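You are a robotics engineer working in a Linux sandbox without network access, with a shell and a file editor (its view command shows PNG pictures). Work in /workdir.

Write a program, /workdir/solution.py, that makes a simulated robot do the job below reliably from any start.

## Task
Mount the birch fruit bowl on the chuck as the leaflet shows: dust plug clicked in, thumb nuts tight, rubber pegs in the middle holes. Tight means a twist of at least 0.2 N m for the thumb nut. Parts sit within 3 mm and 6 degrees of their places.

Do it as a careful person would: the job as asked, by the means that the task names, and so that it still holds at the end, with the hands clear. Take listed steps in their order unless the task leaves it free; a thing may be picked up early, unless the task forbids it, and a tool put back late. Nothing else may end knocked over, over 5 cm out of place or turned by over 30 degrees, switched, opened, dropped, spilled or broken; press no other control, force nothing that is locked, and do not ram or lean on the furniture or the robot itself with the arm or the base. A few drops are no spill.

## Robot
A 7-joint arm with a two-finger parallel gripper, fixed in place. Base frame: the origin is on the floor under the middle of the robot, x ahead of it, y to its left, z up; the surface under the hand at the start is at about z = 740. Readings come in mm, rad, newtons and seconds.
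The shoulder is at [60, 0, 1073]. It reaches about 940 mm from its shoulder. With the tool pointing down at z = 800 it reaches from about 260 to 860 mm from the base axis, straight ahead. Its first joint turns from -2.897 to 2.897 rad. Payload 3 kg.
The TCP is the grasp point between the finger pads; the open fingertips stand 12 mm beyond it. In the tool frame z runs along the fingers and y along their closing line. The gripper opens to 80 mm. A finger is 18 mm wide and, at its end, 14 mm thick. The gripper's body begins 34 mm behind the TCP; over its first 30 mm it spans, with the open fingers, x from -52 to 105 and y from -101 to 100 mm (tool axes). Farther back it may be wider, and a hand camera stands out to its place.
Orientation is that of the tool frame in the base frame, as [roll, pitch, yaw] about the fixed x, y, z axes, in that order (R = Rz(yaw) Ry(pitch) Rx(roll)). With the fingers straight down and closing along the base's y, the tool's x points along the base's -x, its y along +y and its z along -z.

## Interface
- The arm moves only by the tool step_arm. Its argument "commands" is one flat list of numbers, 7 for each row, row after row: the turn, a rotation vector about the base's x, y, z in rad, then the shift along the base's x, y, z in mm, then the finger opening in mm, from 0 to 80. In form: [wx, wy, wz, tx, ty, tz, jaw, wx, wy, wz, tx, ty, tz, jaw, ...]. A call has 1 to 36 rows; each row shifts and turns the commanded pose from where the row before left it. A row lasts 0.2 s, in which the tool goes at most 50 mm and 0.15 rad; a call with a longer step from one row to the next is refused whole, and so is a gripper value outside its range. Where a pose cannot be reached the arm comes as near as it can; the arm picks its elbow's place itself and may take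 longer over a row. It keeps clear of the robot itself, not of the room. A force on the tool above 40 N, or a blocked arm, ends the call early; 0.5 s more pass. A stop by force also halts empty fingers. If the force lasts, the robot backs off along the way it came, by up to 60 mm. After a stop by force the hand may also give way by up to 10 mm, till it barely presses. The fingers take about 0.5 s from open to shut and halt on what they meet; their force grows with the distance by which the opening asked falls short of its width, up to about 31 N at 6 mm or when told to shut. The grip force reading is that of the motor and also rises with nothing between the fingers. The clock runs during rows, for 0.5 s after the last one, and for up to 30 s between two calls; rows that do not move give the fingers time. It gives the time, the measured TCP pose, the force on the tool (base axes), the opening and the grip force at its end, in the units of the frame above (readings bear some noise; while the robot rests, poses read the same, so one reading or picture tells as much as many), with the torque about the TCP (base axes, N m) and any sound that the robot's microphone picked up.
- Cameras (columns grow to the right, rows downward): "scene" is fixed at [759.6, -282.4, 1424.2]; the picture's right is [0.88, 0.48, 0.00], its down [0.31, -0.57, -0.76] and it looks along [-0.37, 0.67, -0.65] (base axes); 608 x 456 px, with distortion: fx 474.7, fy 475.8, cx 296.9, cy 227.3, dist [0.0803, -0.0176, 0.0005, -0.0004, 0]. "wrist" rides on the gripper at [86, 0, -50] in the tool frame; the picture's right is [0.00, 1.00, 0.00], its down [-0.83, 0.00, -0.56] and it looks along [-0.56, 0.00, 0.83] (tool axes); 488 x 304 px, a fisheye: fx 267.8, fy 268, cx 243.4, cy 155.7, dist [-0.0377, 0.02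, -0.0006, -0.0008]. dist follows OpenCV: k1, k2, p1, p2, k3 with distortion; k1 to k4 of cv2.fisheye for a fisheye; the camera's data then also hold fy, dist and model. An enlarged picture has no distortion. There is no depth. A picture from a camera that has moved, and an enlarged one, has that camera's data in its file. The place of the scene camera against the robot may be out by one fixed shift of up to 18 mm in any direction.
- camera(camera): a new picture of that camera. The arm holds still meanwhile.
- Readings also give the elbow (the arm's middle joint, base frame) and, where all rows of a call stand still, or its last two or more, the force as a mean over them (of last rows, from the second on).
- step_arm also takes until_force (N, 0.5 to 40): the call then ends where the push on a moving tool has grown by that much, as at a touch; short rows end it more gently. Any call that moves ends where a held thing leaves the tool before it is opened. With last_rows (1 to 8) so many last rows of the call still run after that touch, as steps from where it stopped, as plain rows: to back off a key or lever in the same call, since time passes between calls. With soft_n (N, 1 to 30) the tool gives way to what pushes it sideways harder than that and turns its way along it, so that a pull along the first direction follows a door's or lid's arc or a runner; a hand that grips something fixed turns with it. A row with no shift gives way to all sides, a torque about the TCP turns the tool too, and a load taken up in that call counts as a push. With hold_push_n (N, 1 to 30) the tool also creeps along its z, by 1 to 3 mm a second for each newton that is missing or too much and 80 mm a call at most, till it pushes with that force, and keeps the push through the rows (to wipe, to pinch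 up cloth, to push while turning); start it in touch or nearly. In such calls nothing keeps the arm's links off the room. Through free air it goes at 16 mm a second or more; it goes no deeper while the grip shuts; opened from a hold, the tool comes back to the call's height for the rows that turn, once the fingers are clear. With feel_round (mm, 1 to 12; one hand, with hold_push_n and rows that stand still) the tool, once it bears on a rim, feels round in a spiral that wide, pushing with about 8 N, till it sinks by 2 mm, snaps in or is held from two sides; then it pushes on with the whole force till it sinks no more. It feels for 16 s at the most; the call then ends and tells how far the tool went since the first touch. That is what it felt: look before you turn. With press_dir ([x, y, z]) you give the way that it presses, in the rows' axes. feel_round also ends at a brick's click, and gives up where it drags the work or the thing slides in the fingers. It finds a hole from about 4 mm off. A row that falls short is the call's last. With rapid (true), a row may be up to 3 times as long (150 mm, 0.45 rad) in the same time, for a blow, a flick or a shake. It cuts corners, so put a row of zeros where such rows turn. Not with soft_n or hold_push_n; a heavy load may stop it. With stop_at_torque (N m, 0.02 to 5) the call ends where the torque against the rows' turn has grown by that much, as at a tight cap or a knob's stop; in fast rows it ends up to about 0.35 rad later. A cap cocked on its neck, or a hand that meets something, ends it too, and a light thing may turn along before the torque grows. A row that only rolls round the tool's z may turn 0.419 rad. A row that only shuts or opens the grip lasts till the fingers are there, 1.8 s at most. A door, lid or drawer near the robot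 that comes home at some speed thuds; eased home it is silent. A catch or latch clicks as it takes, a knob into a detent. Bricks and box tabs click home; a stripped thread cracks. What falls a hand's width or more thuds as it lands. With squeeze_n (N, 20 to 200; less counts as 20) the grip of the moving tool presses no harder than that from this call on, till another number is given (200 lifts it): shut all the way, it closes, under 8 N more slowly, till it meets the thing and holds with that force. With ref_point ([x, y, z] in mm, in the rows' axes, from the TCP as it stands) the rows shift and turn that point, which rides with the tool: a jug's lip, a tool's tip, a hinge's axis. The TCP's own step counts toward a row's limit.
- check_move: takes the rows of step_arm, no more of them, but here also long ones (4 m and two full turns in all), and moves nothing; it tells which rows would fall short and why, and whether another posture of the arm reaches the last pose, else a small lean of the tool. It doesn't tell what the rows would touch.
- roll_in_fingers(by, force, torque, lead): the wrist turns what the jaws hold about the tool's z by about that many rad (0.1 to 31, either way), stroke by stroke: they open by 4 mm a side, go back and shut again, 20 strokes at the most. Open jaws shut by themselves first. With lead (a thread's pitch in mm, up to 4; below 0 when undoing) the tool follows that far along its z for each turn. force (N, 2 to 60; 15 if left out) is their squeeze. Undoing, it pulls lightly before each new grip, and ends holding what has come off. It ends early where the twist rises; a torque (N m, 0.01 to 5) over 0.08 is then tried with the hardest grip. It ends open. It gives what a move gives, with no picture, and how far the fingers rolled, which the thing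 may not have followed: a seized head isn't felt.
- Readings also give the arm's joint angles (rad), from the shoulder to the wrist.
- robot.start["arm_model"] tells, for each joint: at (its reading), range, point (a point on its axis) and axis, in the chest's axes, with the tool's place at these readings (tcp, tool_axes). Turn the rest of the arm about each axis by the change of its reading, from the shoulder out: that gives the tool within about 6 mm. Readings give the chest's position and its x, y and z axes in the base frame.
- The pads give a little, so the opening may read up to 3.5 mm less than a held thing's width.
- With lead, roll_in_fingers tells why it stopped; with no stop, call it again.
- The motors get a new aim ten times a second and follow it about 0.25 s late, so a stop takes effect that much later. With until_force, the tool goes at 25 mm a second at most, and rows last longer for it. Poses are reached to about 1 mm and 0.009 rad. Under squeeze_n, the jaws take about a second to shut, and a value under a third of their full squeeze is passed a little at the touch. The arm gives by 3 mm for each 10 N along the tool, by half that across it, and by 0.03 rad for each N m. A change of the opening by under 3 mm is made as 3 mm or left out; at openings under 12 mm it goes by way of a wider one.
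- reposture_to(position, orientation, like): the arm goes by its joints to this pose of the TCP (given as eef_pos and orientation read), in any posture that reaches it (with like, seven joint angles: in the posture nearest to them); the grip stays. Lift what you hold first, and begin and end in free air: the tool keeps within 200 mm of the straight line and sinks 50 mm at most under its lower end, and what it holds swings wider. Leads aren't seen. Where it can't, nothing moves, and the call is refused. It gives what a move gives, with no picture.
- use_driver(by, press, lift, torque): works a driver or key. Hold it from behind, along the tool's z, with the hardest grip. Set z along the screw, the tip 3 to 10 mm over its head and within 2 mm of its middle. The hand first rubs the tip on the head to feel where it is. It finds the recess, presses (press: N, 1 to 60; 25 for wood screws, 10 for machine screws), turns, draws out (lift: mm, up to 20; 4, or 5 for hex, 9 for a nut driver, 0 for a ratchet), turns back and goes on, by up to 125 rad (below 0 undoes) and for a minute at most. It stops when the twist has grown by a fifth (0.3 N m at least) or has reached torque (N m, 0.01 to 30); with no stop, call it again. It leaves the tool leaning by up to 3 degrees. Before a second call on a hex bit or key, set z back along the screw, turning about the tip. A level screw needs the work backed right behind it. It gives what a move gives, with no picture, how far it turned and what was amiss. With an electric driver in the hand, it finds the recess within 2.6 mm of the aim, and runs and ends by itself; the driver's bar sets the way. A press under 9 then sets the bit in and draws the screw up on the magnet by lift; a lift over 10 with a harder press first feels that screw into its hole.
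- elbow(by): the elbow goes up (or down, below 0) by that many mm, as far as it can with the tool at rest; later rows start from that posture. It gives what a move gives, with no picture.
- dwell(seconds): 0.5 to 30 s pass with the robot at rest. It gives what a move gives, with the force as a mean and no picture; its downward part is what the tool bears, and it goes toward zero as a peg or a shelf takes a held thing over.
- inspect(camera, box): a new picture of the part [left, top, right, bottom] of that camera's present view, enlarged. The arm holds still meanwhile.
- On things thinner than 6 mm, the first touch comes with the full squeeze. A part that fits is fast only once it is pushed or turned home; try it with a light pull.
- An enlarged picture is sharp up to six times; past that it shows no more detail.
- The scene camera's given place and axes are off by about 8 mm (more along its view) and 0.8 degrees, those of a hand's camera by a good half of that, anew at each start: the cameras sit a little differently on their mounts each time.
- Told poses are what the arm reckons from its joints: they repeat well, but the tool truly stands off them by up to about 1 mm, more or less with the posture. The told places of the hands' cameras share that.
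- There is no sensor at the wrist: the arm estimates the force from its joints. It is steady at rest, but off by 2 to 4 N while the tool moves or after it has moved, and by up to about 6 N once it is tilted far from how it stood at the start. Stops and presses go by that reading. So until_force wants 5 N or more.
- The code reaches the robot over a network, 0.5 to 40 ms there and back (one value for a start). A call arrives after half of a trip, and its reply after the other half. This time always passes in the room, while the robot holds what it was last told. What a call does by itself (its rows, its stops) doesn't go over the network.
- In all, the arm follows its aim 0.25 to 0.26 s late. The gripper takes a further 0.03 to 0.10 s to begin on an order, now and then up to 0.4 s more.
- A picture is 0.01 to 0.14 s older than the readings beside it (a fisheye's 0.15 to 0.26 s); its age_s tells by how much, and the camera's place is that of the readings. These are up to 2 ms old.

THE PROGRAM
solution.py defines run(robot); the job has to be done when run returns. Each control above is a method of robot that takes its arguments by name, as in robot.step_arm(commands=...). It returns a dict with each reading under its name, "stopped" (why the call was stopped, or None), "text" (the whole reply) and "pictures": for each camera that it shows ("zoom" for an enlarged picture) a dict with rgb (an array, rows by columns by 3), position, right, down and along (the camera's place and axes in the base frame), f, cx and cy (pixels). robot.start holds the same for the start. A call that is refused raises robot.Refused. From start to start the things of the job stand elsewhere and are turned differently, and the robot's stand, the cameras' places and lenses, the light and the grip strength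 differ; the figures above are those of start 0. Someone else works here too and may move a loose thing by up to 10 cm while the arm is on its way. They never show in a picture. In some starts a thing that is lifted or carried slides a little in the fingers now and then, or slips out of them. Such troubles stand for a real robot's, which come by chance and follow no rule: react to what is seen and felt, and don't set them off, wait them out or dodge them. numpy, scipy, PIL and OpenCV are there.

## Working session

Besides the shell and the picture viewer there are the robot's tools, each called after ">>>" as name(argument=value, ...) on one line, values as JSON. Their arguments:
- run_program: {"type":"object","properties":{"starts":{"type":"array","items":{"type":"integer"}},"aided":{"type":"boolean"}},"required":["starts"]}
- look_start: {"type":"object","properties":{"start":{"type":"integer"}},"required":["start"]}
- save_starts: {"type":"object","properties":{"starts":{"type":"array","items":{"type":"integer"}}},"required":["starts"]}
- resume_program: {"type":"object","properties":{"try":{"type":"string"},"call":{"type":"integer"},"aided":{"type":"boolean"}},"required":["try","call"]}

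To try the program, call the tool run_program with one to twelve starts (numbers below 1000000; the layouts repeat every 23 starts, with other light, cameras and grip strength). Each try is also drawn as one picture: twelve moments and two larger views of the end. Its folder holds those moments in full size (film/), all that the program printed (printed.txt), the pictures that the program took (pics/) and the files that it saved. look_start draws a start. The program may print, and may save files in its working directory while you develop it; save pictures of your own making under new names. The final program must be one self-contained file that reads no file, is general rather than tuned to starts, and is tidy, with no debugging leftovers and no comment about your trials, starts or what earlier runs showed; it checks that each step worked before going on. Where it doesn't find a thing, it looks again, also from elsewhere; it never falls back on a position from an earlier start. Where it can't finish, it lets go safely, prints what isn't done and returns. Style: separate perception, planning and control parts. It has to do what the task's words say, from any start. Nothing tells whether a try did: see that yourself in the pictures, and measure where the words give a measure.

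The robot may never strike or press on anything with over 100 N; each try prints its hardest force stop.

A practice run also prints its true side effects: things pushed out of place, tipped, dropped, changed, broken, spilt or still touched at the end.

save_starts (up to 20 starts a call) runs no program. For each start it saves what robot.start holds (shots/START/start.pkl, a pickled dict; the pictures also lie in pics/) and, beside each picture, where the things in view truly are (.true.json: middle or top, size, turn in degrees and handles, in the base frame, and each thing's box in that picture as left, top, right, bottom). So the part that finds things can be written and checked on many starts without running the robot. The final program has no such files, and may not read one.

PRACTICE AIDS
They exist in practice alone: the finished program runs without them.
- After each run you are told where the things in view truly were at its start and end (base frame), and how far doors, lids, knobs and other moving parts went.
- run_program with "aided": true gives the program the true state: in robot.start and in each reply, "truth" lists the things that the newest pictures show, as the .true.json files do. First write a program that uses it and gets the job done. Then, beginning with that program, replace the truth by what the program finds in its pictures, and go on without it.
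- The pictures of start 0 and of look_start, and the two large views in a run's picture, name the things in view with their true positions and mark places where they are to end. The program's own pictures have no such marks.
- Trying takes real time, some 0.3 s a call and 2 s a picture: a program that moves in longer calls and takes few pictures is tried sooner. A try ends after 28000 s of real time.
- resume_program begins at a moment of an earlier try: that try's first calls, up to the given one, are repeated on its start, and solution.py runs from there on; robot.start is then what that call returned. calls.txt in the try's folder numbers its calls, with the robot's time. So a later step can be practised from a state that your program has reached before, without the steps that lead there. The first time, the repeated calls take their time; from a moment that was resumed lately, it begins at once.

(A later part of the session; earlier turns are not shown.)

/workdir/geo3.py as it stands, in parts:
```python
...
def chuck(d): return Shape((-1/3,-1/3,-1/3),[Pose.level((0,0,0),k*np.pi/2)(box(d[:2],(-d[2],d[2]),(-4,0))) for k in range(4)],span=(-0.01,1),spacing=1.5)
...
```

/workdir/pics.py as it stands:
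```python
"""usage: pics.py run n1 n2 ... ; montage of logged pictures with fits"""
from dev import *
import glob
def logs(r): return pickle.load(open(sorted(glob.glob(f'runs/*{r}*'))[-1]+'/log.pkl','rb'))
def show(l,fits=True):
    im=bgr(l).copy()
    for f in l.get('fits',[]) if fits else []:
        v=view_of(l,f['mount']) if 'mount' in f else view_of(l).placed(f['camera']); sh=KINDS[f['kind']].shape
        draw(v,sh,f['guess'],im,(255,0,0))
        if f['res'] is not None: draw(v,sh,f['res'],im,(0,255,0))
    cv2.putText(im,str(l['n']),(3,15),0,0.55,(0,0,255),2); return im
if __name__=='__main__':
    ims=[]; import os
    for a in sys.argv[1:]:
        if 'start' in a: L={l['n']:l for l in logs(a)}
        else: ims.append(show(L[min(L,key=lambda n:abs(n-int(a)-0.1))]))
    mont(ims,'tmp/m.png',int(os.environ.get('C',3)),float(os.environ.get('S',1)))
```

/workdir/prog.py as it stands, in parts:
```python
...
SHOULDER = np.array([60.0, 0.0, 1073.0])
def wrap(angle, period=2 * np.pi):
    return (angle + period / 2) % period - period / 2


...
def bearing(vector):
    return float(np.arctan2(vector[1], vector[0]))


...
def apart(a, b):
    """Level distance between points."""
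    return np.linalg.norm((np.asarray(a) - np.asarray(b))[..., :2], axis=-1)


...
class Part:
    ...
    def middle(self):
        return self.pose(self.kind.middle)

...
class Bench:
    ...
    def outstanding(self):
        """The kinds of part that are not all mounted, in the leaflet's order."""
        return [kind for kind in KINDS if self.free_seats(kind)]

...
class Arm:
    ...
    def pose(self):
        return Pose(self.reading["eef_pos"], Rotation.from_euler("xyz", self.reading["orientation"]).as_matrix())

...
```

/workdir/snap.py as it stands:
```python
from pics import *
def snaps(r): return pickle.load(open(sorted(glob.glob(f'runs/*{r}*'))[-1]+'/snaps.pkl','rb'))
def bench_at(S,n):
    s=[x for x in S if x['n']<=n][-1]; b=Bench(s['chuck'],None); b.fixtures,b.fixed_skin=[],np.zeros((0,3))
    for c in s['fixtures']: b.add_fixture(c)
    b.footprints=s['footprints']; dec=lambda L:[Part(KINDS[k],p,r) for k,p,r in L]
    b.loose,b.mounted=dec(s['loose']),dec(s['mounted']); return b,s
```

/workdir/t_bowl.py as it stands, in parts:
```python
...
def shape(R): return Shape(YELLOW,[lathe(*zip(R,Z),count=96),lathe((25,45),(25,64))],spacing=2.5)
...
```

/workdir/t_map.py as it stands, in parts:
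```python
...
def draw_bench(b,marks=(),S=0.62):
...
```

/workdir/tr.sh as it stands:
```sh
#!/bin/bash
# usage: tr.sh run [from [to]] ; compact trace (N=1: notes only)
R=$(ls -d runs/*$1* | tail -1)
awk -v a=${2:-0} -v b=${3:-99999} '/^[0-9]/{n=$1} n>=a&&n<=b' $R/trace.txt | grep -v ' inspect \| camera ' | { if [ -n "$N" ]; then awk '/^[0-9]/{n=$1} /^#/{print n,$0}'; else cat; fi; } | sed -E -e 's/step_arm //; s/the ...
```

```bash
cd /workdir && N=1 W=150 ./tr.sh 039_start92 615 710 | grep -v "SIGHT.*False" | head -50; ./tr.sh 039_start92 696 703 | cut -c1-260; grep -h "DROP" runs/039*/trace.txt | cut -c1-90 | paste - - - - | head -8
```

```text
615 # SIGHT rubber peg True [678.87 163.26 762.89] 0.0 1.00/1.00x1
615 # PLAN c1 pitch 0.00 w 1.3 -> 0.00 w 0.1 lean 0.00 out 0 to [464. 356. 844.]
621 # DROPPED at [592.2 240. 886.2]
622 # PRINT Trouble: a rubber peg slipped out of the fingers.
624 # SIGHT rubber peg True [639.78 205.9 748.09] 0.0 0.94/1.00x15
624 # NEXT rubber peg [677. 93. 763.] 0.0 
633 # SIGHT rubber peg True [676.59 94.38 762.86] 0.0 1.00/1.00x1
633 # PLAN c1 pitch 0.00 w -0.2 -> 0.00 w 0.8 lean 0.00 out 0 to [464. 356. 844.]
639 # HELD rubber peg 1.00/0.40x2 [ 0.06 -0.36 0.42] [-0. -0. -0.]
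639 # CHUCK 0.79/0.86x1 [ 0.15 -0.3 -0.21] 6
642 # LOWER short 5.9
643 # INSERT rubber peg short -0.4
645 # CHUCK 0.95/0.67x1 [-0.1 0.21 -0.13] 0
645 # PLACED rubber peg 0.99/1.00x3 [-0.2 0.23 -0.38] lean 24 top 0.24
645 # NEXT rubber peg [640. 206. 748.] 0.0 
648 # PRINT Trouble: a rubber peg is no longer where it was seen.
651 # SIGHT rubber peg True [636.72 209.55 748.11] 1.85 0.97/1.00x15
651 # NEXT rubber peg [645. 125. 763.] 0.0 
655 # SIGHT rubber peg True [643.66 127.25 762.67] 0.0 1.00/1.00x1
655 # PLAN c0 pitch 0.00 w 0.3 -> 0.00 w 0.3 lean 0.00 out 0 to [328. 413. 844.]
663 # HELD rubber peg 1.00/0.40x2 [-0.56 -0.4 -0.02] [-0. -0. -0.]
663 # CHUCK 0.90/0.49x1 [ 1.07 -0.64 0.2 ] -2
666 # LOWER short -0.2
666 # INSERT rubber peg short -0.2
668 # CHUCK 0.86/0.63x1 [ 0.97 -0.56 -0.27] -1
668 # PLACED rubber peg 1.00/1.00x3 [-0.36 0.45 -0.82] lean 0 top 0.58
668 # NEXT fruit bowl [609. 318. 798.] 0.0 aside
671 # SIGHT fruit bowl True [607.4 318.34 798.56] 0.0 0.99/1.00x1
671 # PLAN c1 pitch 0.00 w 1.3 -> 0.00 w -0.1 lean 0.00 out 0 to [494. 207. 805.]
679 # LOWER short 1.2
681 # SIGHT fruit bowl True [495.06 207.51 798.71] 0.0 1.00/1.00x1
681 # NEXT rubber peg [328. 413. 838.] 0.0 
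686 # SIGHT rubber peg True [328.73 412.79 837.76] 0.0 0.99/1.00x1
686 # PLAN c0 pitch 0.00 w 0.3 -> 0.00 w 0.5 lean 0.00 out 0 to [384. 356. 844.]
694 # HELD rubber peg 1.00/0.40x2 [-0.68 -0.43 0.38] [-0. -0. -0.]
694 # CHUCK 0.84/0.71x1 [ 0.54 -0.22 -0.05] 0
697 # LOWER short -0.8
697 # INSERT rubber peg short -0.8
699 # CHUCK 0.95/0.75x1 [ 0.57 -0.23 -0.24] -1
699 # PLACED rubber peg 1.00/1.00x3 [ 0.01 0.69 -0.87] lean 14 top 0.61
699 # NEXT rubber peg [637. 210. 748.] 1.85 
701 # PRINT Trouble: a joint of the arm would come to its end on the way.
701 # NEXT rubber peg [637. 210. 748.] 1.85 
702 # PRINT Trouble: a joint of the arm would come to its end on the way.
702 # NEXT rubber peg [637. 210. 748.] 1.85 
703 # PRINT Trouble: a joint of the arm would come to its end on the way.
703 # NEXT rubber peg [637. 210. 748.] 1.85 
704 # PRINT Trouble: a joint of the arm would come to its end on the way.
704 # NEXT rubber peg [637. 210. 748.] 1.85 
705 # PRINT Trouble: a joint of the arm would come to its end on the way.
696 4r d=[0.6,-0.4,-10.5] j=0 -> t 1373.3 [384.8,356.4,855.8] F [-0.8,3.1,0.4] w 16.0 27.3 
697 9r d=[-0.7,-0.7,-13.0] j=0 {'until_force': 7.0} -> t 1375.7 [384.3,356.7,843.5] F [3.1,4.3,4.3] w 16.0 27.4 
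# LOWER short -0.8
# INSERT rubber peg short -0.8
698 2r d=[0.0,0.0,0.0] j=25 -> t 1376.6 [384.5,355.6,842.3] F [1.6,3.6,0.3] w 24.8 0.1 
699 5r d=[-0.1,-0.2,55.0] j=25 -> t 1378.1 [383.7,355.0,896.6] F [1.4,3.0,1.0] w 24.8 0.1 
# CHUCK 0.95/0.75x1 [ 0.57 -0.23 -0.24] -1
# PLACED rubber peg 1.00/1.00x3 [ 0.01 0.69 -0.87] lean 14 top 0.61
# NEXT rubber peg [637. 210. 748.] 1.85 
701 check_move 17r would fall short: row 17 (row 17: joint 2,7 at its end (1 is at the shoulder); short by 31.0 mm and 0.017 rad; another posture of the arm reaches the last pose)
# PRINT Trouble: a joint of the arm would come to its end on the way.
# NEXT rubber peg [637. 210. 748.] 1.85 
702 check_move 17r would fall short: row 17 (row 17: joint 2,7 at its end (1 is at the shoulder); short by 31.0 mm and 0.017 rad; another posture of the arm reaches the last pose)
# PRINT Trouble: a joint of the arm would come to its end on the way.
# NEXT rubber peg [637. 210. 748.] 1.85 
703 check_move 17r would fall short: row 17 (row 17: joint 2,7 at its end (1 is at the shoulder); short by 31.0 mm and 0.017 rad; another posture of the arm reaches the last pose)
# PRINT Trouble: a joint of the arm would come to its end on the way.
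# NEXT rubber peg [637. 210. 748.] 1.85 
# DROPS [('dust plug', 1), ('rubber peg', 6), ('jaw plate', 2)]	# DROPPED at [434.8 411.4 898.4]	# DROPS [('thumb nut', 1), ('rubber peg', 6), ('jaw plate', 2)]	# DROPPED at [432.5 258.8 841. ]
# DROPPED at [234.2 472.4 900.2]	# DROPPED at [592.2 240.  886.2]	# DROPS [('thumb nut', 1), ('rubber peg', 8), ('jaw plate', 3)]	# DROPPED at [331.  668.4 901.2]
# DROPPED at [539.7 260.4 905.4]	# DROPS [('thumb nut', 2), ('rubber peg', 7), ('fruit bowl', 1)]	# DROPPED at [353.1 273.1 841. ]	# DROPPED at [582.3 183.4 887. ]
# DROPPED at [603.4 448.9 952. ]	# DROPS [('thumb nut', 1), ('rubber peg', 5), ('jaw plate', 1)]	# DROPPED at [362.5 315.  879.1]	# DROPPED at [443.7 518.7 899.9]
# DROPS [('thumb nut', 1), ('rubber peg', 8), ('fruit bowl', 1)]	# DROPPED at [545.1 288.8 840.5]	# DROPPED at [671.9 231.9 886.3]	# DROPPED at [644.9 291.7 920.6]
```

```bash
cd /workdir && cat > t_end.py <<'E'
from t_map import *
ims=[]
for r in sys.argv[1:]:
    S=snaps(r); b,s=bench_at(S,99999); k=b.outstanding()[0]
    for p in b.loose:
        if p.kind is k: print(r,k.name,p.middle.round(),f'r {apart(p.middle,b.chuck.p):.0f} d {apart(p.middle,SHOULDER):.0f} lean {p.pose.lean:.2f} axis-b {wrap(bearing(p.pose.R[:,2])-bearing(p.middle-SHOULDER)):.2f}')
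    im=draw_bench(b,[p.middle for p in b.loose if p.kind is k],S=0.8); ims.append(im[110:-150,200:])
cv2.imwrite('tmp/m.png',np.vstack([np.hstack((ims+[ims[0]*0]*3)[i:i+3]) for i in range(0,len(ims),3)]))
E
python3 t_end.py 039_start92 039_start93 039_start97 039_start99 039_start101
```

```text
039_start92 rubber peg [637. 210. 748.] r 323 d 614 lean 1.85 axis-b 0.01
039_start93 thumb nut [581. 282. 750.] r 132 d 592 lean 3.14 axis-b -2.07
039_start97 thumb nut [410. 309. 749.] r 74 d 467 lean 3.14 axis-b -2.29
039_start99 rubber peg [718. 196. 748.] r 347 d 687 lean 1.66 axis-b -0.15
039_start101 dust plug [448. 346. 753.] r 116 d 520 lean 1.63 axis-b 1.19
```

View /workdir/tmp/m.png

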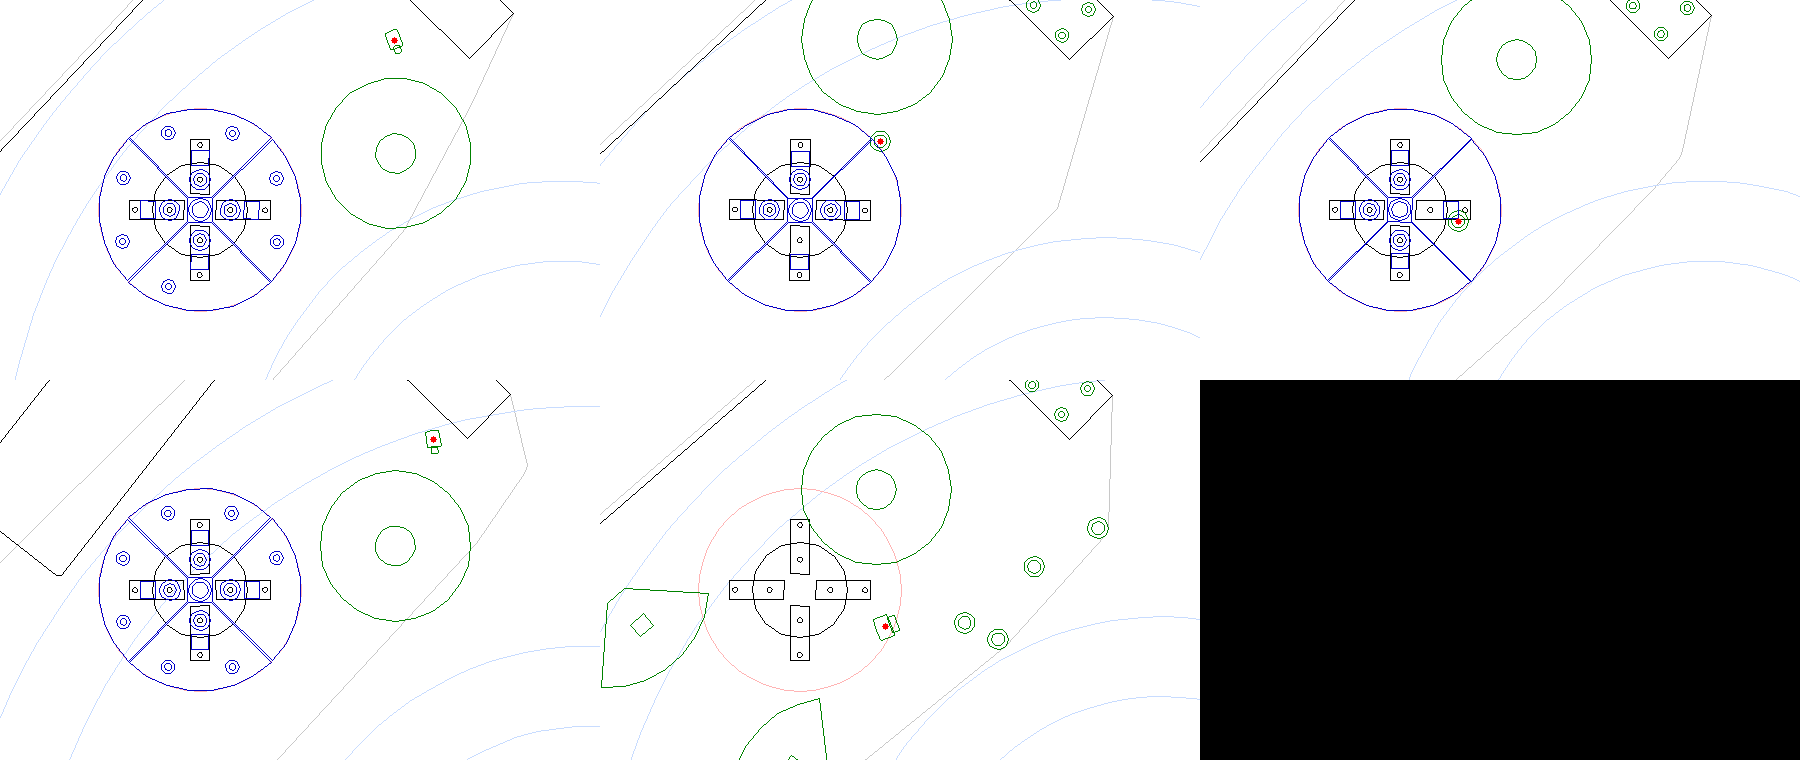

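```bash
cd /workdir && python3 pics.py 039_start92 625 648 652 && cp tmp/m.png tmp/m1.png; N=1 W=150 ./tr.sh 039_start99 630 665 | grep -v "Trouble: no\|NONE"; python3 pics.py 039_start99 636 && python3 -c "
import cv2,numpy as np
a=cv2.imread('tmp/m1.png'); b=cv2.imread('tmp/m.png'); print(a.shape,b.shape)
h=a.shape[0]; b=cv2.resize(b,(int(b.shape[1]*h/b.shape[0]),h)); cv2.imwrite('tmp/m.png',np.hstack([a,b[:,:h+10]]))"; grep TRUTH runs/039_start92/trace.txt runs/039_start99/trace.txt | grep -v " 0$" | cut -c1-120; cat src/30_view.py
```

```text
632 # DROPPED at [671.9 231.9 886.3]
633 # PRINT Trouble: a rubber peg slipped out of the fingers.
635 # SIGHT rubber peg True [718.27 196.17 748.49] 1.66 0.99/1.00x15
635 # NEXT fruit bowl [708. 345. 796.] 0.0 aside
639 # SIGHT fruit bowl True [704.95 343.05 798.82] 0.0 1.00/1.00x1
639 # PLAN c2 pitch 0.00 w 1.3 -> 0.00 w 0.7 lean 0.00 out 0 to [585. 243. 805.]
645 # DROPPED at [644.9 291.7 920.6]
646 # PRINT Trouble: a fruit bowl slipped out of the fingers.
648 # SIGHT fruit bowl True [660.25 263.41 797.73] 0.0 1.00/0.96x1
648 # NEXT fruit bowl [660. 263. 798.] 0.0 aside
652 # SIGHT fruit bowl True [659.66 263.4 798.31] 0.0 0.99/0.97x1
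652 # PLAN c1 pitch 0.00 w 0.1 -> 0.00 w 1.1 lean 0.00 out 0 to [585. 243. 805.]
660 # LOWER short 2.2
662 # SIGHT fruit bowl True [585.29 243.68 798.7 ] 0.0 1.00/1.00x1
662 # PRINT Stopped: too many tries have failed. Not done: rubber peg,fruit bowl.
(488, 1464, 3) (304, 1464, 3)
runs/039_start99/trace.txt:# TRUTH rubber peg [732.0, 185.0, 748.0] 90
# ============================================================================
# Perception: pictures and outline fitting
# ============================================================================

FAINTEST_EDGE = 2.5


class View:
    """A picture, the place and lens of its camera, and the solids known to stand in its way."""

    def __init__(self, picture, blockers=()):
        self.blockers = list(blockers)
        self.rgb = np.asarray(picture["rgb"], np.float32)
        axes = np.column_stack([picture["right"], picture["down"], picture["along"]])
        self.camera = Pose(picture["position"], Rotation.from_matrix(axes).as_matrix())
        self.focal = np.array([picture["f"], picture.get("fy", picture["f"])], float)
        self.centre = np.array([picture["cx"], picture["cy"]], float)
        self.model = picture.get("model")
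        self.dist = np.array(picture.get("dist", ()), float)
        self.signals = {}

    def placed(self, camera):
        """The same picture, taken to be from this camera pose."""
        view = copy.copy(self)
        view.camera = camera
        return view

    def _fisheye_gain(self, angle):
        return np.polyval([*self.dist[::-1], 1.0], angle ** 2)

    def project(self, points):
        local = (np.asarray(points, float) - self.camera.p) @ self.camera.R
        if self.model == "fisheye":
            angle = np.arctan2(np.linalg.norm(local[..., :2], axis=-1, keepdims=True), local[..., 2:])
            angle = np.minimum(angle, 1.6)
            flat = unit(local[..., :2]) * angle * self._fisheye_gain(angle)
        else:
            flat = local[..., :2] / np.maximum(local[..., 2:], 1e-3)
            if self.model is not None:
                k1, k2, p1, p2, k3 = self.dist
                x, y = flat[..., 0], flat[..., 1]
                r2 = np.minimum(x * x + y * y, 1.2)
                gain = 1 + r2 * (k1 + r2 * (k2 + r2 * k3))
                flat = np.stack([x * gain + 2 * p1 * x * y + p2 * (r2 + 2 * x * x),
                                 y * gain + 2 * p2 * x * y + p1 * (r2 + 2 * y * y)], axis=-1)
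        return np.clip(flat * self.focal + self.centre, -1e5, 1e5)

    def hulls(self, solids):
        """The outlines in the picture of convex solids, as far as they lie in front of the camera."""
        outlines = []
        for solid in solids:
            depth = ((solid - self.camera.p) @ self.camera.R[:, 2] - 25.0)[:, None]
            front = depth[:, 0] > 0
            share = (depth[front] / (depth[front] - depth[~front].T))[..., None]
            cuts = solid[front, None] * (1 - share) + solid[~front] * share
            if front.any():
                outlines.append(cv2.convexHull(np.float32(self.project(np.vstack([solid[front], *cuts])))))
        return outlines

    def unblocked(self, blockers=()):
        """An image that is 1 where no known solid stands in the way."""
        free = np.ones(self.rgb.shape[:2], np.float32)
        for hull in self.hulls([*self.blockers, *blockers]):
            cv2.fillConvexPoly(free, hull.astype(np.int32), 0.0)
        return free

    def sees(self, pixels, margin=2.0):
        size = np.array(self.rgb.shape[1::-1])
        return np.all((pixels >= margin) & (pixels <= size - 1 - margin), axis=-1)

    def mm_per_pixel(self, points):
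        offset = np.asarray(points, float) - self.camera.p
        if self.model == "fisheye":
            return np.linalg.norm(offset, axis=-1) / self.focal[0]
        return np.maximum(offset @ self.camera.R[:, 2], 1.0) / self.focal[0]

    def signal(self, weights):
        """A slightly smoothed mix of the colour channels."""
        if weights not in self.signals:
            self.signals[weights] = cv2.GaussianBlur(self.rgb @ np.float32(weights), (0, 0), 0.8)
        return self.signals[weights]

    def sample(self, image, pixels):
        pixels = np.asarray(pixels, np.float32)
        grid = pixels if pixels.ndim == 3 else pixels[None]
        values = cv2.remap(image, grid[..., 0], grid[..., 1], cv2.INTER_LINEAR,
                           borderMode=cv2.BORDER_REPLICATE)
        return values if pixels.ndim == 3 else values[0]


class Shape:
    """What a part looks like: a union of convex solids, and level rims.

    The part stands out from its surroundings in the colour mix `signal`. Of
    the solids' outline only the stretch between the heights `span` is used.
    Each rim is a closed loop of points, anticlockwise from the side on which
    it shows, with a sign: +1 if the signal is higher inside it, -1 if it is
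    lower. An edge of the opposite sign, as shiny metal can show, counts with
    the weight `shine`.
    """

    def __init__(self, signal, solids=(), rims=(), span=(-np.inf, np.inf), spacing=1.0, shine=0.0):
        self.signal, self.solids, self.rims = signal, solids, rims
        self.span, self.spacing, self.shine = span, spacing, shine

    def outline(self, view, pose):
        """Points of the part's visible edges, and the picture direction in which the signal falls."""
        points, normals = [np.zeros((0, 3))], [np.zeros((0, 2))]
        hulls, eye = view.hulls(map(pose, self.solids)), pose.inverse()(view.camera.p)
        for index, solid in enumerate(self.solids):
            order = cv2.convexHull(view.project(pose(solid)).astype(np.float32), returnPoints=False)
            loop, normal = self._along(view, pose, solid[order.ravel()])
            keep = (loop[:, 2] >= self.span[0]) & (loop[:, 2] <= self.span[1])
            keep &= ~covered(view.project(pose(loop)) + normal, hulls[:index] + hulls[index + 1:])
            points.append(loop[keep])
            normals.append(normal[keep])
        for rim, sign in self.rims:
            if unit(np.cross(rim, np.roll(rim, -1, axis=0)).sum(axis=0)) @ unit(eye - rim[0]) > 0.2:
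                loop, normal = self._along(view, pose, rim)
                points.append(loop)
                normals.append(sign * normal)
        return np.concatenate(points), np.concatenate(normals)

    def _along(self, view, pose, corners):
        """Evenly spaced points of a closed loop, with outward normals in the picture."""
        ring = np.vstack([corners, corners[:1]])
        length = np.r_[0.0, np.cumsum(np.linalg.norm(np.diff(ring, axis=0), axis=1))]
        marks = np.arange(self.spacing / 2, length[-1], self.spacing)

        def at(distance):
            return np.column_stack([np.interp(distance % length[-1], length, axis) for axis in ring.T])

        tangent = unit(view.project(pose(at(marks + 0.3))) - view.project(pose(at(marks - 0.3))))
        area = cv2.contourArea(view.project(pose(corners)).astype(np.float32), True)
        return at(marks), np.sign(area) * np.column_stack([tangent[:, 1], -tangent[:, 0]])


def covered(pixels, hulls):
    """Which pixels lie inside any of the convex polygons."""
    hidden = np.zeros(len(pixels), bool)
    for hull in hulls:
        corners = hull.reshape(-1, 2)
        sides = np.roll(corners, -1, axis=0) - corners
        offset = pixels[:, None] - corners
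        cross = sides[:, 0] * offset[..., 1] - sides[:, 1] * offset[..., 0]
        hidden |= np.all(cross >= 0, axis=1) | np.all(cross <= 0, axis=1)
    return hidden


class Edges:
    """Where the edges of a shape are found in one view, searched for `reach` mm about a pose."""

    def __init__(self, view, shape, pose, reach, blockers=()):
        points, normals = shape.outline(view, pose)
        pixels = view.project(pose(points))
        usable = view.sees(pixels, 4.0) & ~covered(pixels, view.hulls([*view.blockers, *blockers]))
        self.view, self.shown = view, float(usable.sum()) / max(len(usable), 1)
        self.expected = int(usable.sum())
        points, normals, pixels = points[usable], normals[usable], pixels[usable]
        scale = view.mm_per_pixel(pose(points))
        found, offset = np.zeros(len(points), bool), np.zeros(len(points))
        if len(points):
            found, offset = self._steepest(shape, pixels, normals, max(reach / np.median(scale), 2.0))
        self.points, self.normals, self.scale = points[found], normals[found], scale[found]
        self.pixels = (pixels + offset[:, None] * normals)[found]

    def _steepest(self, shape, pixels, normals, reach):
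        image = self.view.signal(shape.signal)
        steps = np.arange(-np.ceil(reach) - 1.5, np.ceil(reach) + 1.6, 0.5)
        along = np.column_stack([-normals[:, 1], normals[:, 0]])
        line = pixels[:, None] + steps[None, :, None] * normals[:, None]
        profile = np.mean([self.view.sample(image, line + side * along[:, None]) for side in (-1, 0, 1)], axis=0)
        fall = profile[:, :-2] - profile[:, 2:]
        fall = np.maximum(fall, -shape.shine * fall)
        peak = (fall[:, 1:-1] >= fall[:, :-2]) & (fall[:, 1:-1] > fall[:, 2:])
        merit = np.where(peak, fall[:, 1:-1], 0.0) * (1 - 0.4 * (steps[2:-2] / steps[-1]) ** 2)
        best, rows = merit.argmax(axis=1), np.arange(len(pixels))
        left, top, right = (fall[rows, best + k] for k in range(3))
        nudge = 0.25 * (left - right) / np.minimum(left - 2 * top + right, -1e-6)
        return merit[rows, best] > FAINTEST_EDGE, steps[best + 2] + np.clip(nudge, -0.25, 0.25)

    def misfit(self, pose, view=None):
        """Distance in mm between each edge found and the shape's edge at this pose."""
        pixels = (view or self.view).project(pose(self.points))
        return np.sum((pixels - self.pixels) * self.normals, axis=1) * self.scale

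    def support(self, pose):
        """The share of the edges in view that lie where this pose has them."""
        close = np.abs(self.misfit(pose)) < np.maximum(0.35, 0.9 * self.scale)
        return float(close.sum()) / max(self.expected, 12)


def robust_solve(misfit, spread, tolerance, start=None):
    """Gauss-Newton that discounts outliers; `spread` is each parameter's likely size."""
    spread = np.asarray(spread, float)
    x = np.zeros(len(spread)) if start is None else np.array(start, float)
    for _ in range(6):
        residual = misfit(x)
        slopes = np.column_stack([(misfit(x + 1e-3 * step) - residual) * 1e3 for step in np.diag(spread)])
        weight = 1 / (tolerance ** 2 + residual ** 2) * tolerance ** 2 / (tolerance ** 2 + residual ** 2) / 4
        normal = slopes.T @ (slopes * weight[:, None]) + np.eye(len(x))
        change = -np.linalg.solve(normal, slopes.T @ (weight * residual) + x / spread)
        x += change * spread
        if np.abs(slopes @ change).max(initial=0.0) < 0.01:
            break
    return x


Fit = collections.namedtuple("Fit", "pose support shown")


def fit_shape(view, shape, guess, spread, reach, blockers=(), pivot=None):
    """Refines a pose. `spread` gives the likely shift along and turn about the x, y and z of `pivot`, or of the guess."""
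    spread, pivot = np.asarray(spread, float), pivot or guess
    free = np.flatnonzero(spread)

    def placed(x):
        change = np.zeros(6)
        change[free] = x
        return pivot @ Pose(change[:3], turn(change[3:])) @ pivot.inverse() @ guess

    x = np.zeros(len(free))
    for width in [*np.geomspace(max(reach, 0.8), 0.8, 2 + int(reach > 1.5) + int(reach > 4) * 2), 0.6]:
        edges = Edges(view, shape, placed(x), width, blockers)
        if len(edges.points) < 8:
            return Fit(guess, 0.0, edges.shown)
        tolerance = max(0.4 * width, 0.5 * np.median(edges.scale))
        x = robust_solve(lambda x: edges.misfit(placed(x)), spread[free], tolerance, x)
    return Fit(placed(x), edges.support(placed(x)), edges.shown)
```

View /workdir/tmp/m.png

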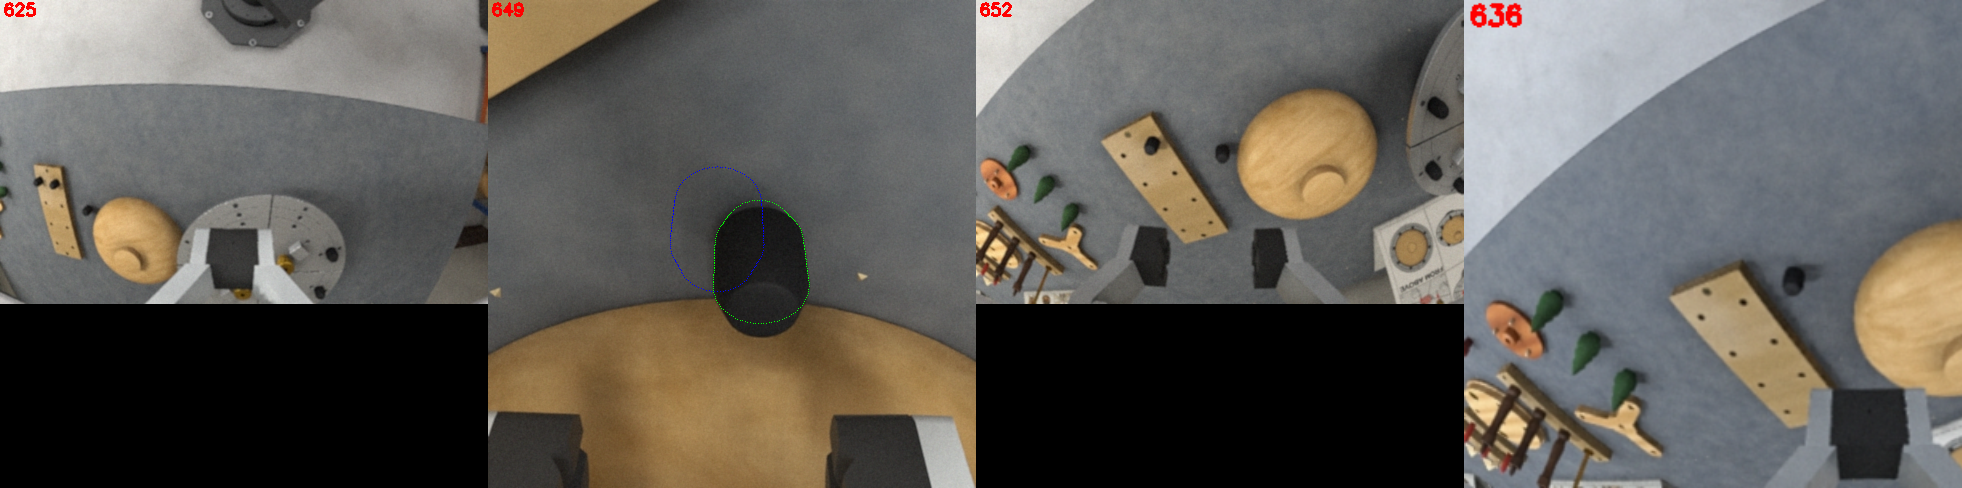

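```bash
cd /workdir && cat pics.py | head -30; N=1 W=150 ./tr.sh 039_start94 555 625 | grep -v "CHUCK"; ls runs/039_start99/pics | tail -22 | tr '\n' ' '
```

```text
"""usage: pics.py run n1 n2 ... ; montage of logged pictures with fits"""
from dev import *
import glob
def logs(r): return pickle.load(open(sorted(glob.glob(f'runs/*{r}*'))[-1]+'/log.pkl','rb'))
def show(l,fits=True):
    im=bgr(l).copy()
    for f in l.get('fits',[]) if fits else []:
        v=view_of(l,f['mount']) if 'mount' in f else view_of(l).placed(f['camera']); sh=KINDS[f['kind']].shape
        draw(v,sh,f['guess'],im,(255,0,0))
        if f['res'] is not None: draw(v,sh,f['res'],im,(0,255,0))
    cv2.putText(im,str(l['n']),(3,15),0,0.55,(0,0,255),2); return im
if __name__=='__main__':
    ims=[]; import os
    for a in sys.argv[1:]:
        if 'start' in a: L={l['n']:l for l in logs(a)}
        else: ims.append(show(L[min(L,key=lambda n:abs(n-int(a)-0.1))]))
    mont(ims,'tmp/m.png',int(os.environ.get('C',3)),float(os.environ.get('S',1)))
559 # DROPPED at [582.3 183.4 887. ]
560 # PRINT Trouble: a rubber peg slipped out of the fingers.
562 # SIGHT rubber peg False [757.88 61.78 763.43] 0.0 0.38/1.00x15
562 # SIGHT rubber peg False [415.88 432.28 763.43] 0.0 0.53/0.44x15
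562 # SIGHT rubber peg False [675.38 -19.22 763.43] 0.0 0.34/1.00x15
562 # SIGHT rubber peg False [685.88 114.28 763.43] 0.0 0.74/1.00x15
562 # SIGHT rubber peg False [366.38 430.78 763.43] 0.0 0.52/0.45x15
562 # SIGHT rubber peg False [717.38 18.28 763.43] 0.0 0.39/1.00x15
562 # SIGHT rubber peg True [484.24 450.89 838.41] 0.0 1.00/0.57x1
572 # SIGHT rubber peg True [709.07 112.81 747.4 ] 1.54 0.92/1.00x15
572 # NEXT rubber peg [609. 163. 763.] 0.0 
576 # SIGHT rubber peg True [608.91 163.33 763.3 ] 0.0 1.00/1.00x1
576 # PLAN c1 pitch 0.00 w 0.2 -> 0.00 w -0.2 lean 0.00 out 0 to [293. 448. 844.]
582 # HELD rubber peg 1.00/0.39x2 [-0.29 -0.02 -0.4 ] [ 0. -0. 0.]
585 # LOWER short -0.2
585 # INSERT rubber peg short -0.2
587 # PLACED rubber peg 0.96/1.00x3 [ 0.16 0.56 -1.25] lean 5 top 0.55
587 # NEXT rubber peg [709. 113. 747.] 1.54 
590 # SIGHT rubber peg True [708.59 113.23 747.99] 1.58 0.95/1.00x1
590 # PLAN c59 pitch 0.45 w 1.0 -> 1.13 w 0.6 lean 0.00 out 0 to [349. 384. 846.]
596 # HELD rubber peg 0.90/0.57x2 [-0.57 -0.13 0.77] [-0. 0. 2.]
599 # LOWER short 1.9
600 # INSERT rubber peg short 2.0
602 # PLACED rubber peg 0.73/0.75x3 [0.57 0.45 0.63] lean 28 top 0.89
602 # PLACED rubber peg 0.34/0.77x3 NONE
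606 # PLACED rubber peg 1.00/1.00x3 [ 0.68 0. -1.16] lean 10 top 0.66
606 # PLACED rubber peg 1.00/1.00x3 [0.5 0.11 0.54] lean 54 top 0.18
606 # PLACED rubber peg 1.00/1.00x3 [-0.23 0.43 -1.77] lean 3 top 0.49
606 # PLACED rubber peg 1.00/1.00x3 [ 0.47 -0.45 0.21] lean 40 top 0.42
606 # PLACED rubber peg 0.99/1.00x3 [-0.73 -0.09 -0.78] lean 8 top 0.77
606 # PLACED rubber peg 0.00/0.00x3 NONE
614 # PLACED rubber peg 1.00/1.00x3 [0.05 0.61 0.4 ] lean 43 top 0.44
614 # PLACED rubber peg 1.00/1.00x3 [-0.59 -0.08 -0.01] lean 50 top 0.59
614 # PLACED rubber peg 0.99/1.00x3 [ 0.12 0.38 -1.09] lean 10 top 0.34
614 # NEXT fruit bowl [557. 445. 798.] 0.0 
619 # SIGHT fruit bowl True [555.43 443.04 799.15] 0.0 1.00/0.72x1
619 # PLAN c10 pitch 0.30 w -1.5 -> 0.30 w 0.2 lean 0.00 out 80 to [390. 490. 898.]
625 # DROPPED at [603.4 448.9 952. ]
673_zoom.json 673_zoom.png 678_zoom.json 678_zoom.png 681_zoom.json 681_zoom.png 690_wrist.json 690_wrist.png 691_zoom.json 691_zoom.png 694_zoom.json 694_zoom.png 704_wrist.json 704_wrist.png 705_zoom.json 705_zoom.png 708_zoom.json 708_zoom.png 718_zoom.json 718_zoom.png 721_scene.json 721_scene.png 
```

```bash
cd /workdir && C=4 python3 pics.py 039_start94 591 597 573 039_start99 637; grep "TRUTH" runs/039_start94/trace.txt | head -0; python3 - <<'E'
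from pics import *
for r,ns in (('039_start94',(563,573,591)),('039_start99',(637,650,664))):
    for l in logs(r):
        if l['n'] in ns: print(r,l['n'],[(t['centre'],t.get('tilt'),t.get('size')) for t in l['truth'] or [] if t['name']=='rubber peg' and t['centre'][2]<758])
E
```

```text
039_start94 563 [([707.0, 109.0, 749.0], 90, [17.0, 17.0, 27.0])]
039_start94 573 [([707.0, 109.0, 749.0], 90, [17.0, 17.0, 27.0])]
039_start94 591 [([707.0, 109.0, 749.0], 90, [17.0, 17.0, 27.0])]
039_start99 637 [([712.0, 196.0, 754.0], 0, [17.0, 17.0, 27.0])]
039_start99 650 [([732.0, 185.0, 748.0], 90, [17.0, 17.0, 27.0])]
```

View /workdir/tmp/m.png

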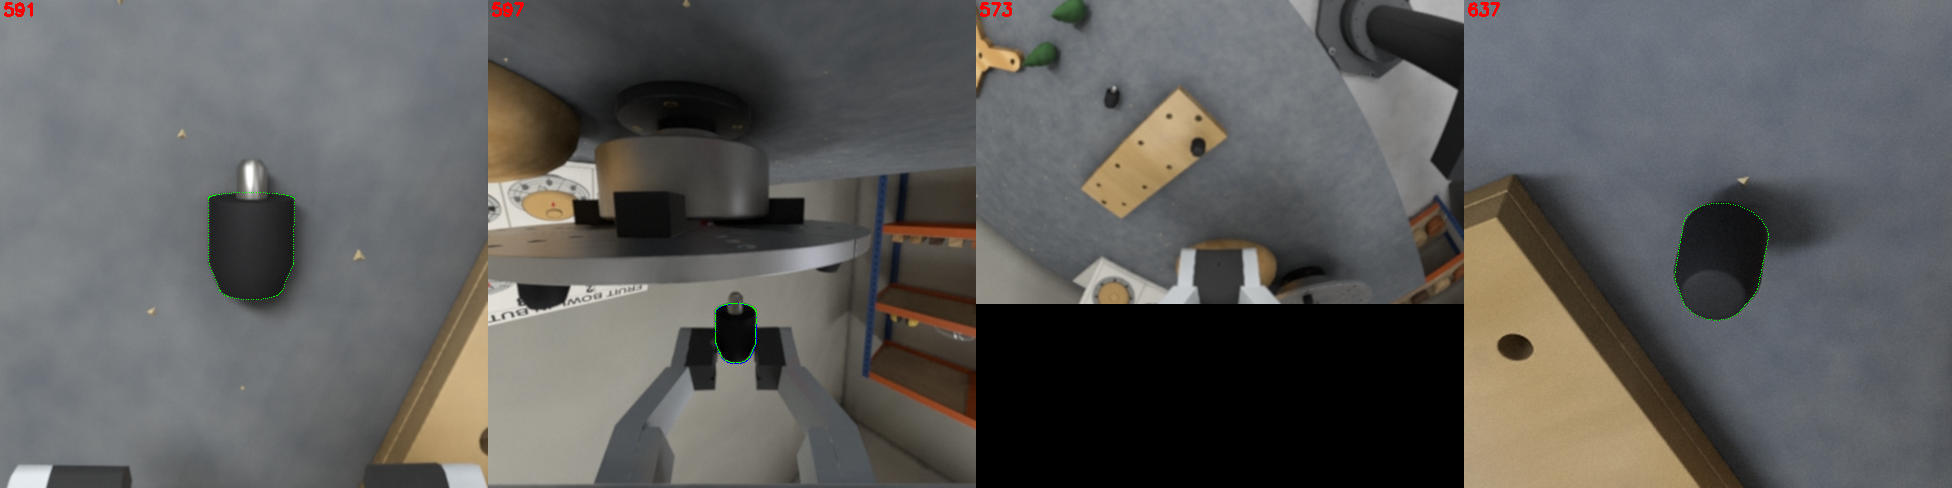

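```bash
cd /workdir && for r in 92 97; do grep -B3 "left the tool" runs/039_start$r/trace.txt | grep -v check_move | sed -E 's/ T \[[^]]*\]//; s/step_arm //; s/, /,/g' | cut -c1-170; done; N=1 W=120 ./tr.sh 039_start97 120 404 | grep "NEXT\|PRINT\|DROP\|SIGHT thumb nut True" | head -32
```

```text
208 6r d=[0.0,0.0,0.0] j=0  -> t 314.5 [219.0,475.4,761.4] [3.138,-0.003,-0.681] F [0.8,2.3,-0.1] w 21.6 28.8 q7 -0.906 ['mean force: [0.77,1.57,0.11]']
209 2r d=[0.1,-0.3,12.0] j=0  -> t 315.4 [219.1,474.1,773.5] [3.136,-0.003,-0.681] F [1.0,1.4,-3.7] w 21.6 29.5 q7 -0.922 
211 13r d=[140.4,-21.6,106.5] j=0  -> t 316.5 [219.6,475.0,856.0] [3.135,0.0,-0.681] F [0.5,1.9,-0.7] w 0.0 22.5 q7 -1.049 ['stopped in row 3: the held thing left the too
--
350 6r d=[0.0,0.0,0.0] j=0  -> t 699.0 [161.8,443.5,759.3] [3.141,0.302,-1.663] F [1.8,1.3,0.0] w 24.8 28.3 q7 -0.785 ['mean force: [1.7,1.32,0.04]']
351 3r d=[-0.5,0.5,12.2] j=0  -> t 700.1 [161.1,444.2,771.7] [3.141,0.302,-1.663] F [1.7,0.7,-2.3] w 24.8 28.6 q7 -0.784 
353 16r d=[1.5,7.1,23.6] j=0  -> t 701.2 [161.1,445.4,794.7] [3.141,0.154,-1.604] F [-0.4,1.5,-0.9] w 0.0 22.5 q7 -0.681 ['stopped in row 3: the held thing left the tool;
336 6r d=[0.0,0.0,0.0] j=0  -> t 623.4 [499.6,41.6,765.3] [-3.14,0.002,-2.883] F [1.0,0.2,-1.1] w 24.7 39.7 q7 0.075 ['mean force: [0.96,0.28,-1.17]']
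337 2r d=[-0.5,0.7,11.5] j=0  -> t 624.3 [498.4,42.4,777.0] [-3.14,0.002,-2.883] F [1.2,-0.5,-1.5] w 24.7 38.8 q7 0.059 
339 17r d=[-112.1,339.3,107.0] j=0  -> t 626.7 [441.7,215.7,903.8] [3.142,0.002,-2.484] F [-0.3,-0.2,-0.4] w 0.0 31.5 q7 -0.164 ['heard: thud','stopped in row 10: the hel
120 # SIGHT thumb nut True [361.74 335.21 758.51] 0.0 1.00/1.00x1
126 # DROPPED at [362.5 315. 879.1]
127 # PRINT Trouble: a thumb nut slipped out of the fingers.
129 # SIGHT thumb nut True [410.31 308.79 743.45] 3.14 0.88/0.85x15
129 # NEXT thumb nut [402. 279. 759.] 0.0 aside
133 # SIGHT thumb nut True [401.55 279.42 758.92] 0.0 1.00/1.00x1
143 # SIGHT thumb nut True [404.35 137.05 758.68] 0.01 1.00/1.00x1
143 # NEXT jaw plate [449. 534. 754.] 0.0 
152 # DROPPED at [443.7 518.7 899.9]
153 # PRINT Trouble: a jaw plate slipped out of the fingers.
157 # NEXT jaw plate [448. 531. 754.] 0.0 
172 # NEXT jaw plate [255. 437. 755.] 0.0 
189 # NEXT jaw plate [282. 727. 754.] 0.0 
203 # NEXT jaw plate [ 83. 565. 754.] 0.0 
218 # NEXT thumb nut [404. 137. 759.] 0.01 
221 # SIGHT thumb nut True [405.3 137.58 758.83] 0.01 0.97/1.00x1
274 # NEXT thumb nut [454. 78. 759.] 0.0 
277 # SIGHT thumb nut True [454.6 79.24 758.81] 0.0 0.94/1.00x1
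330 # NEXT thumb nut [498. 41. 759.] 0.0 
333 # SIGHT thumb nut True [499.07 42.35 758.83] 0.0 0.93/1.00x1
339 # PRINT Trouble: a thumb nut slipped out of the fingers.
343 # SIGHT thumb nut True [457.5 171.77 758.74] 0.0 0.92/1.00x1
343 # NEXT thumb nut [458. 172. 759.] 0.0 
347 # SIGHT thumb nut True [456.63 172.28 758.76] 0.0 0.95/1.00x1
400 # NEXT NONE aside
400 # PRINT Trouble: no thumb nut can be taken where it is.
400 # NEXT NONE aside
400 # PRINT Trouble: no thumb nut can be taken where it is.
400 # NEXT NONE aside
400 # PRINT Trouble: no thumb nut can be taken where it is.
400 # NEXT NONE aside
400 # PRINT Trouble: no thumb nut can be taken where it is.
```

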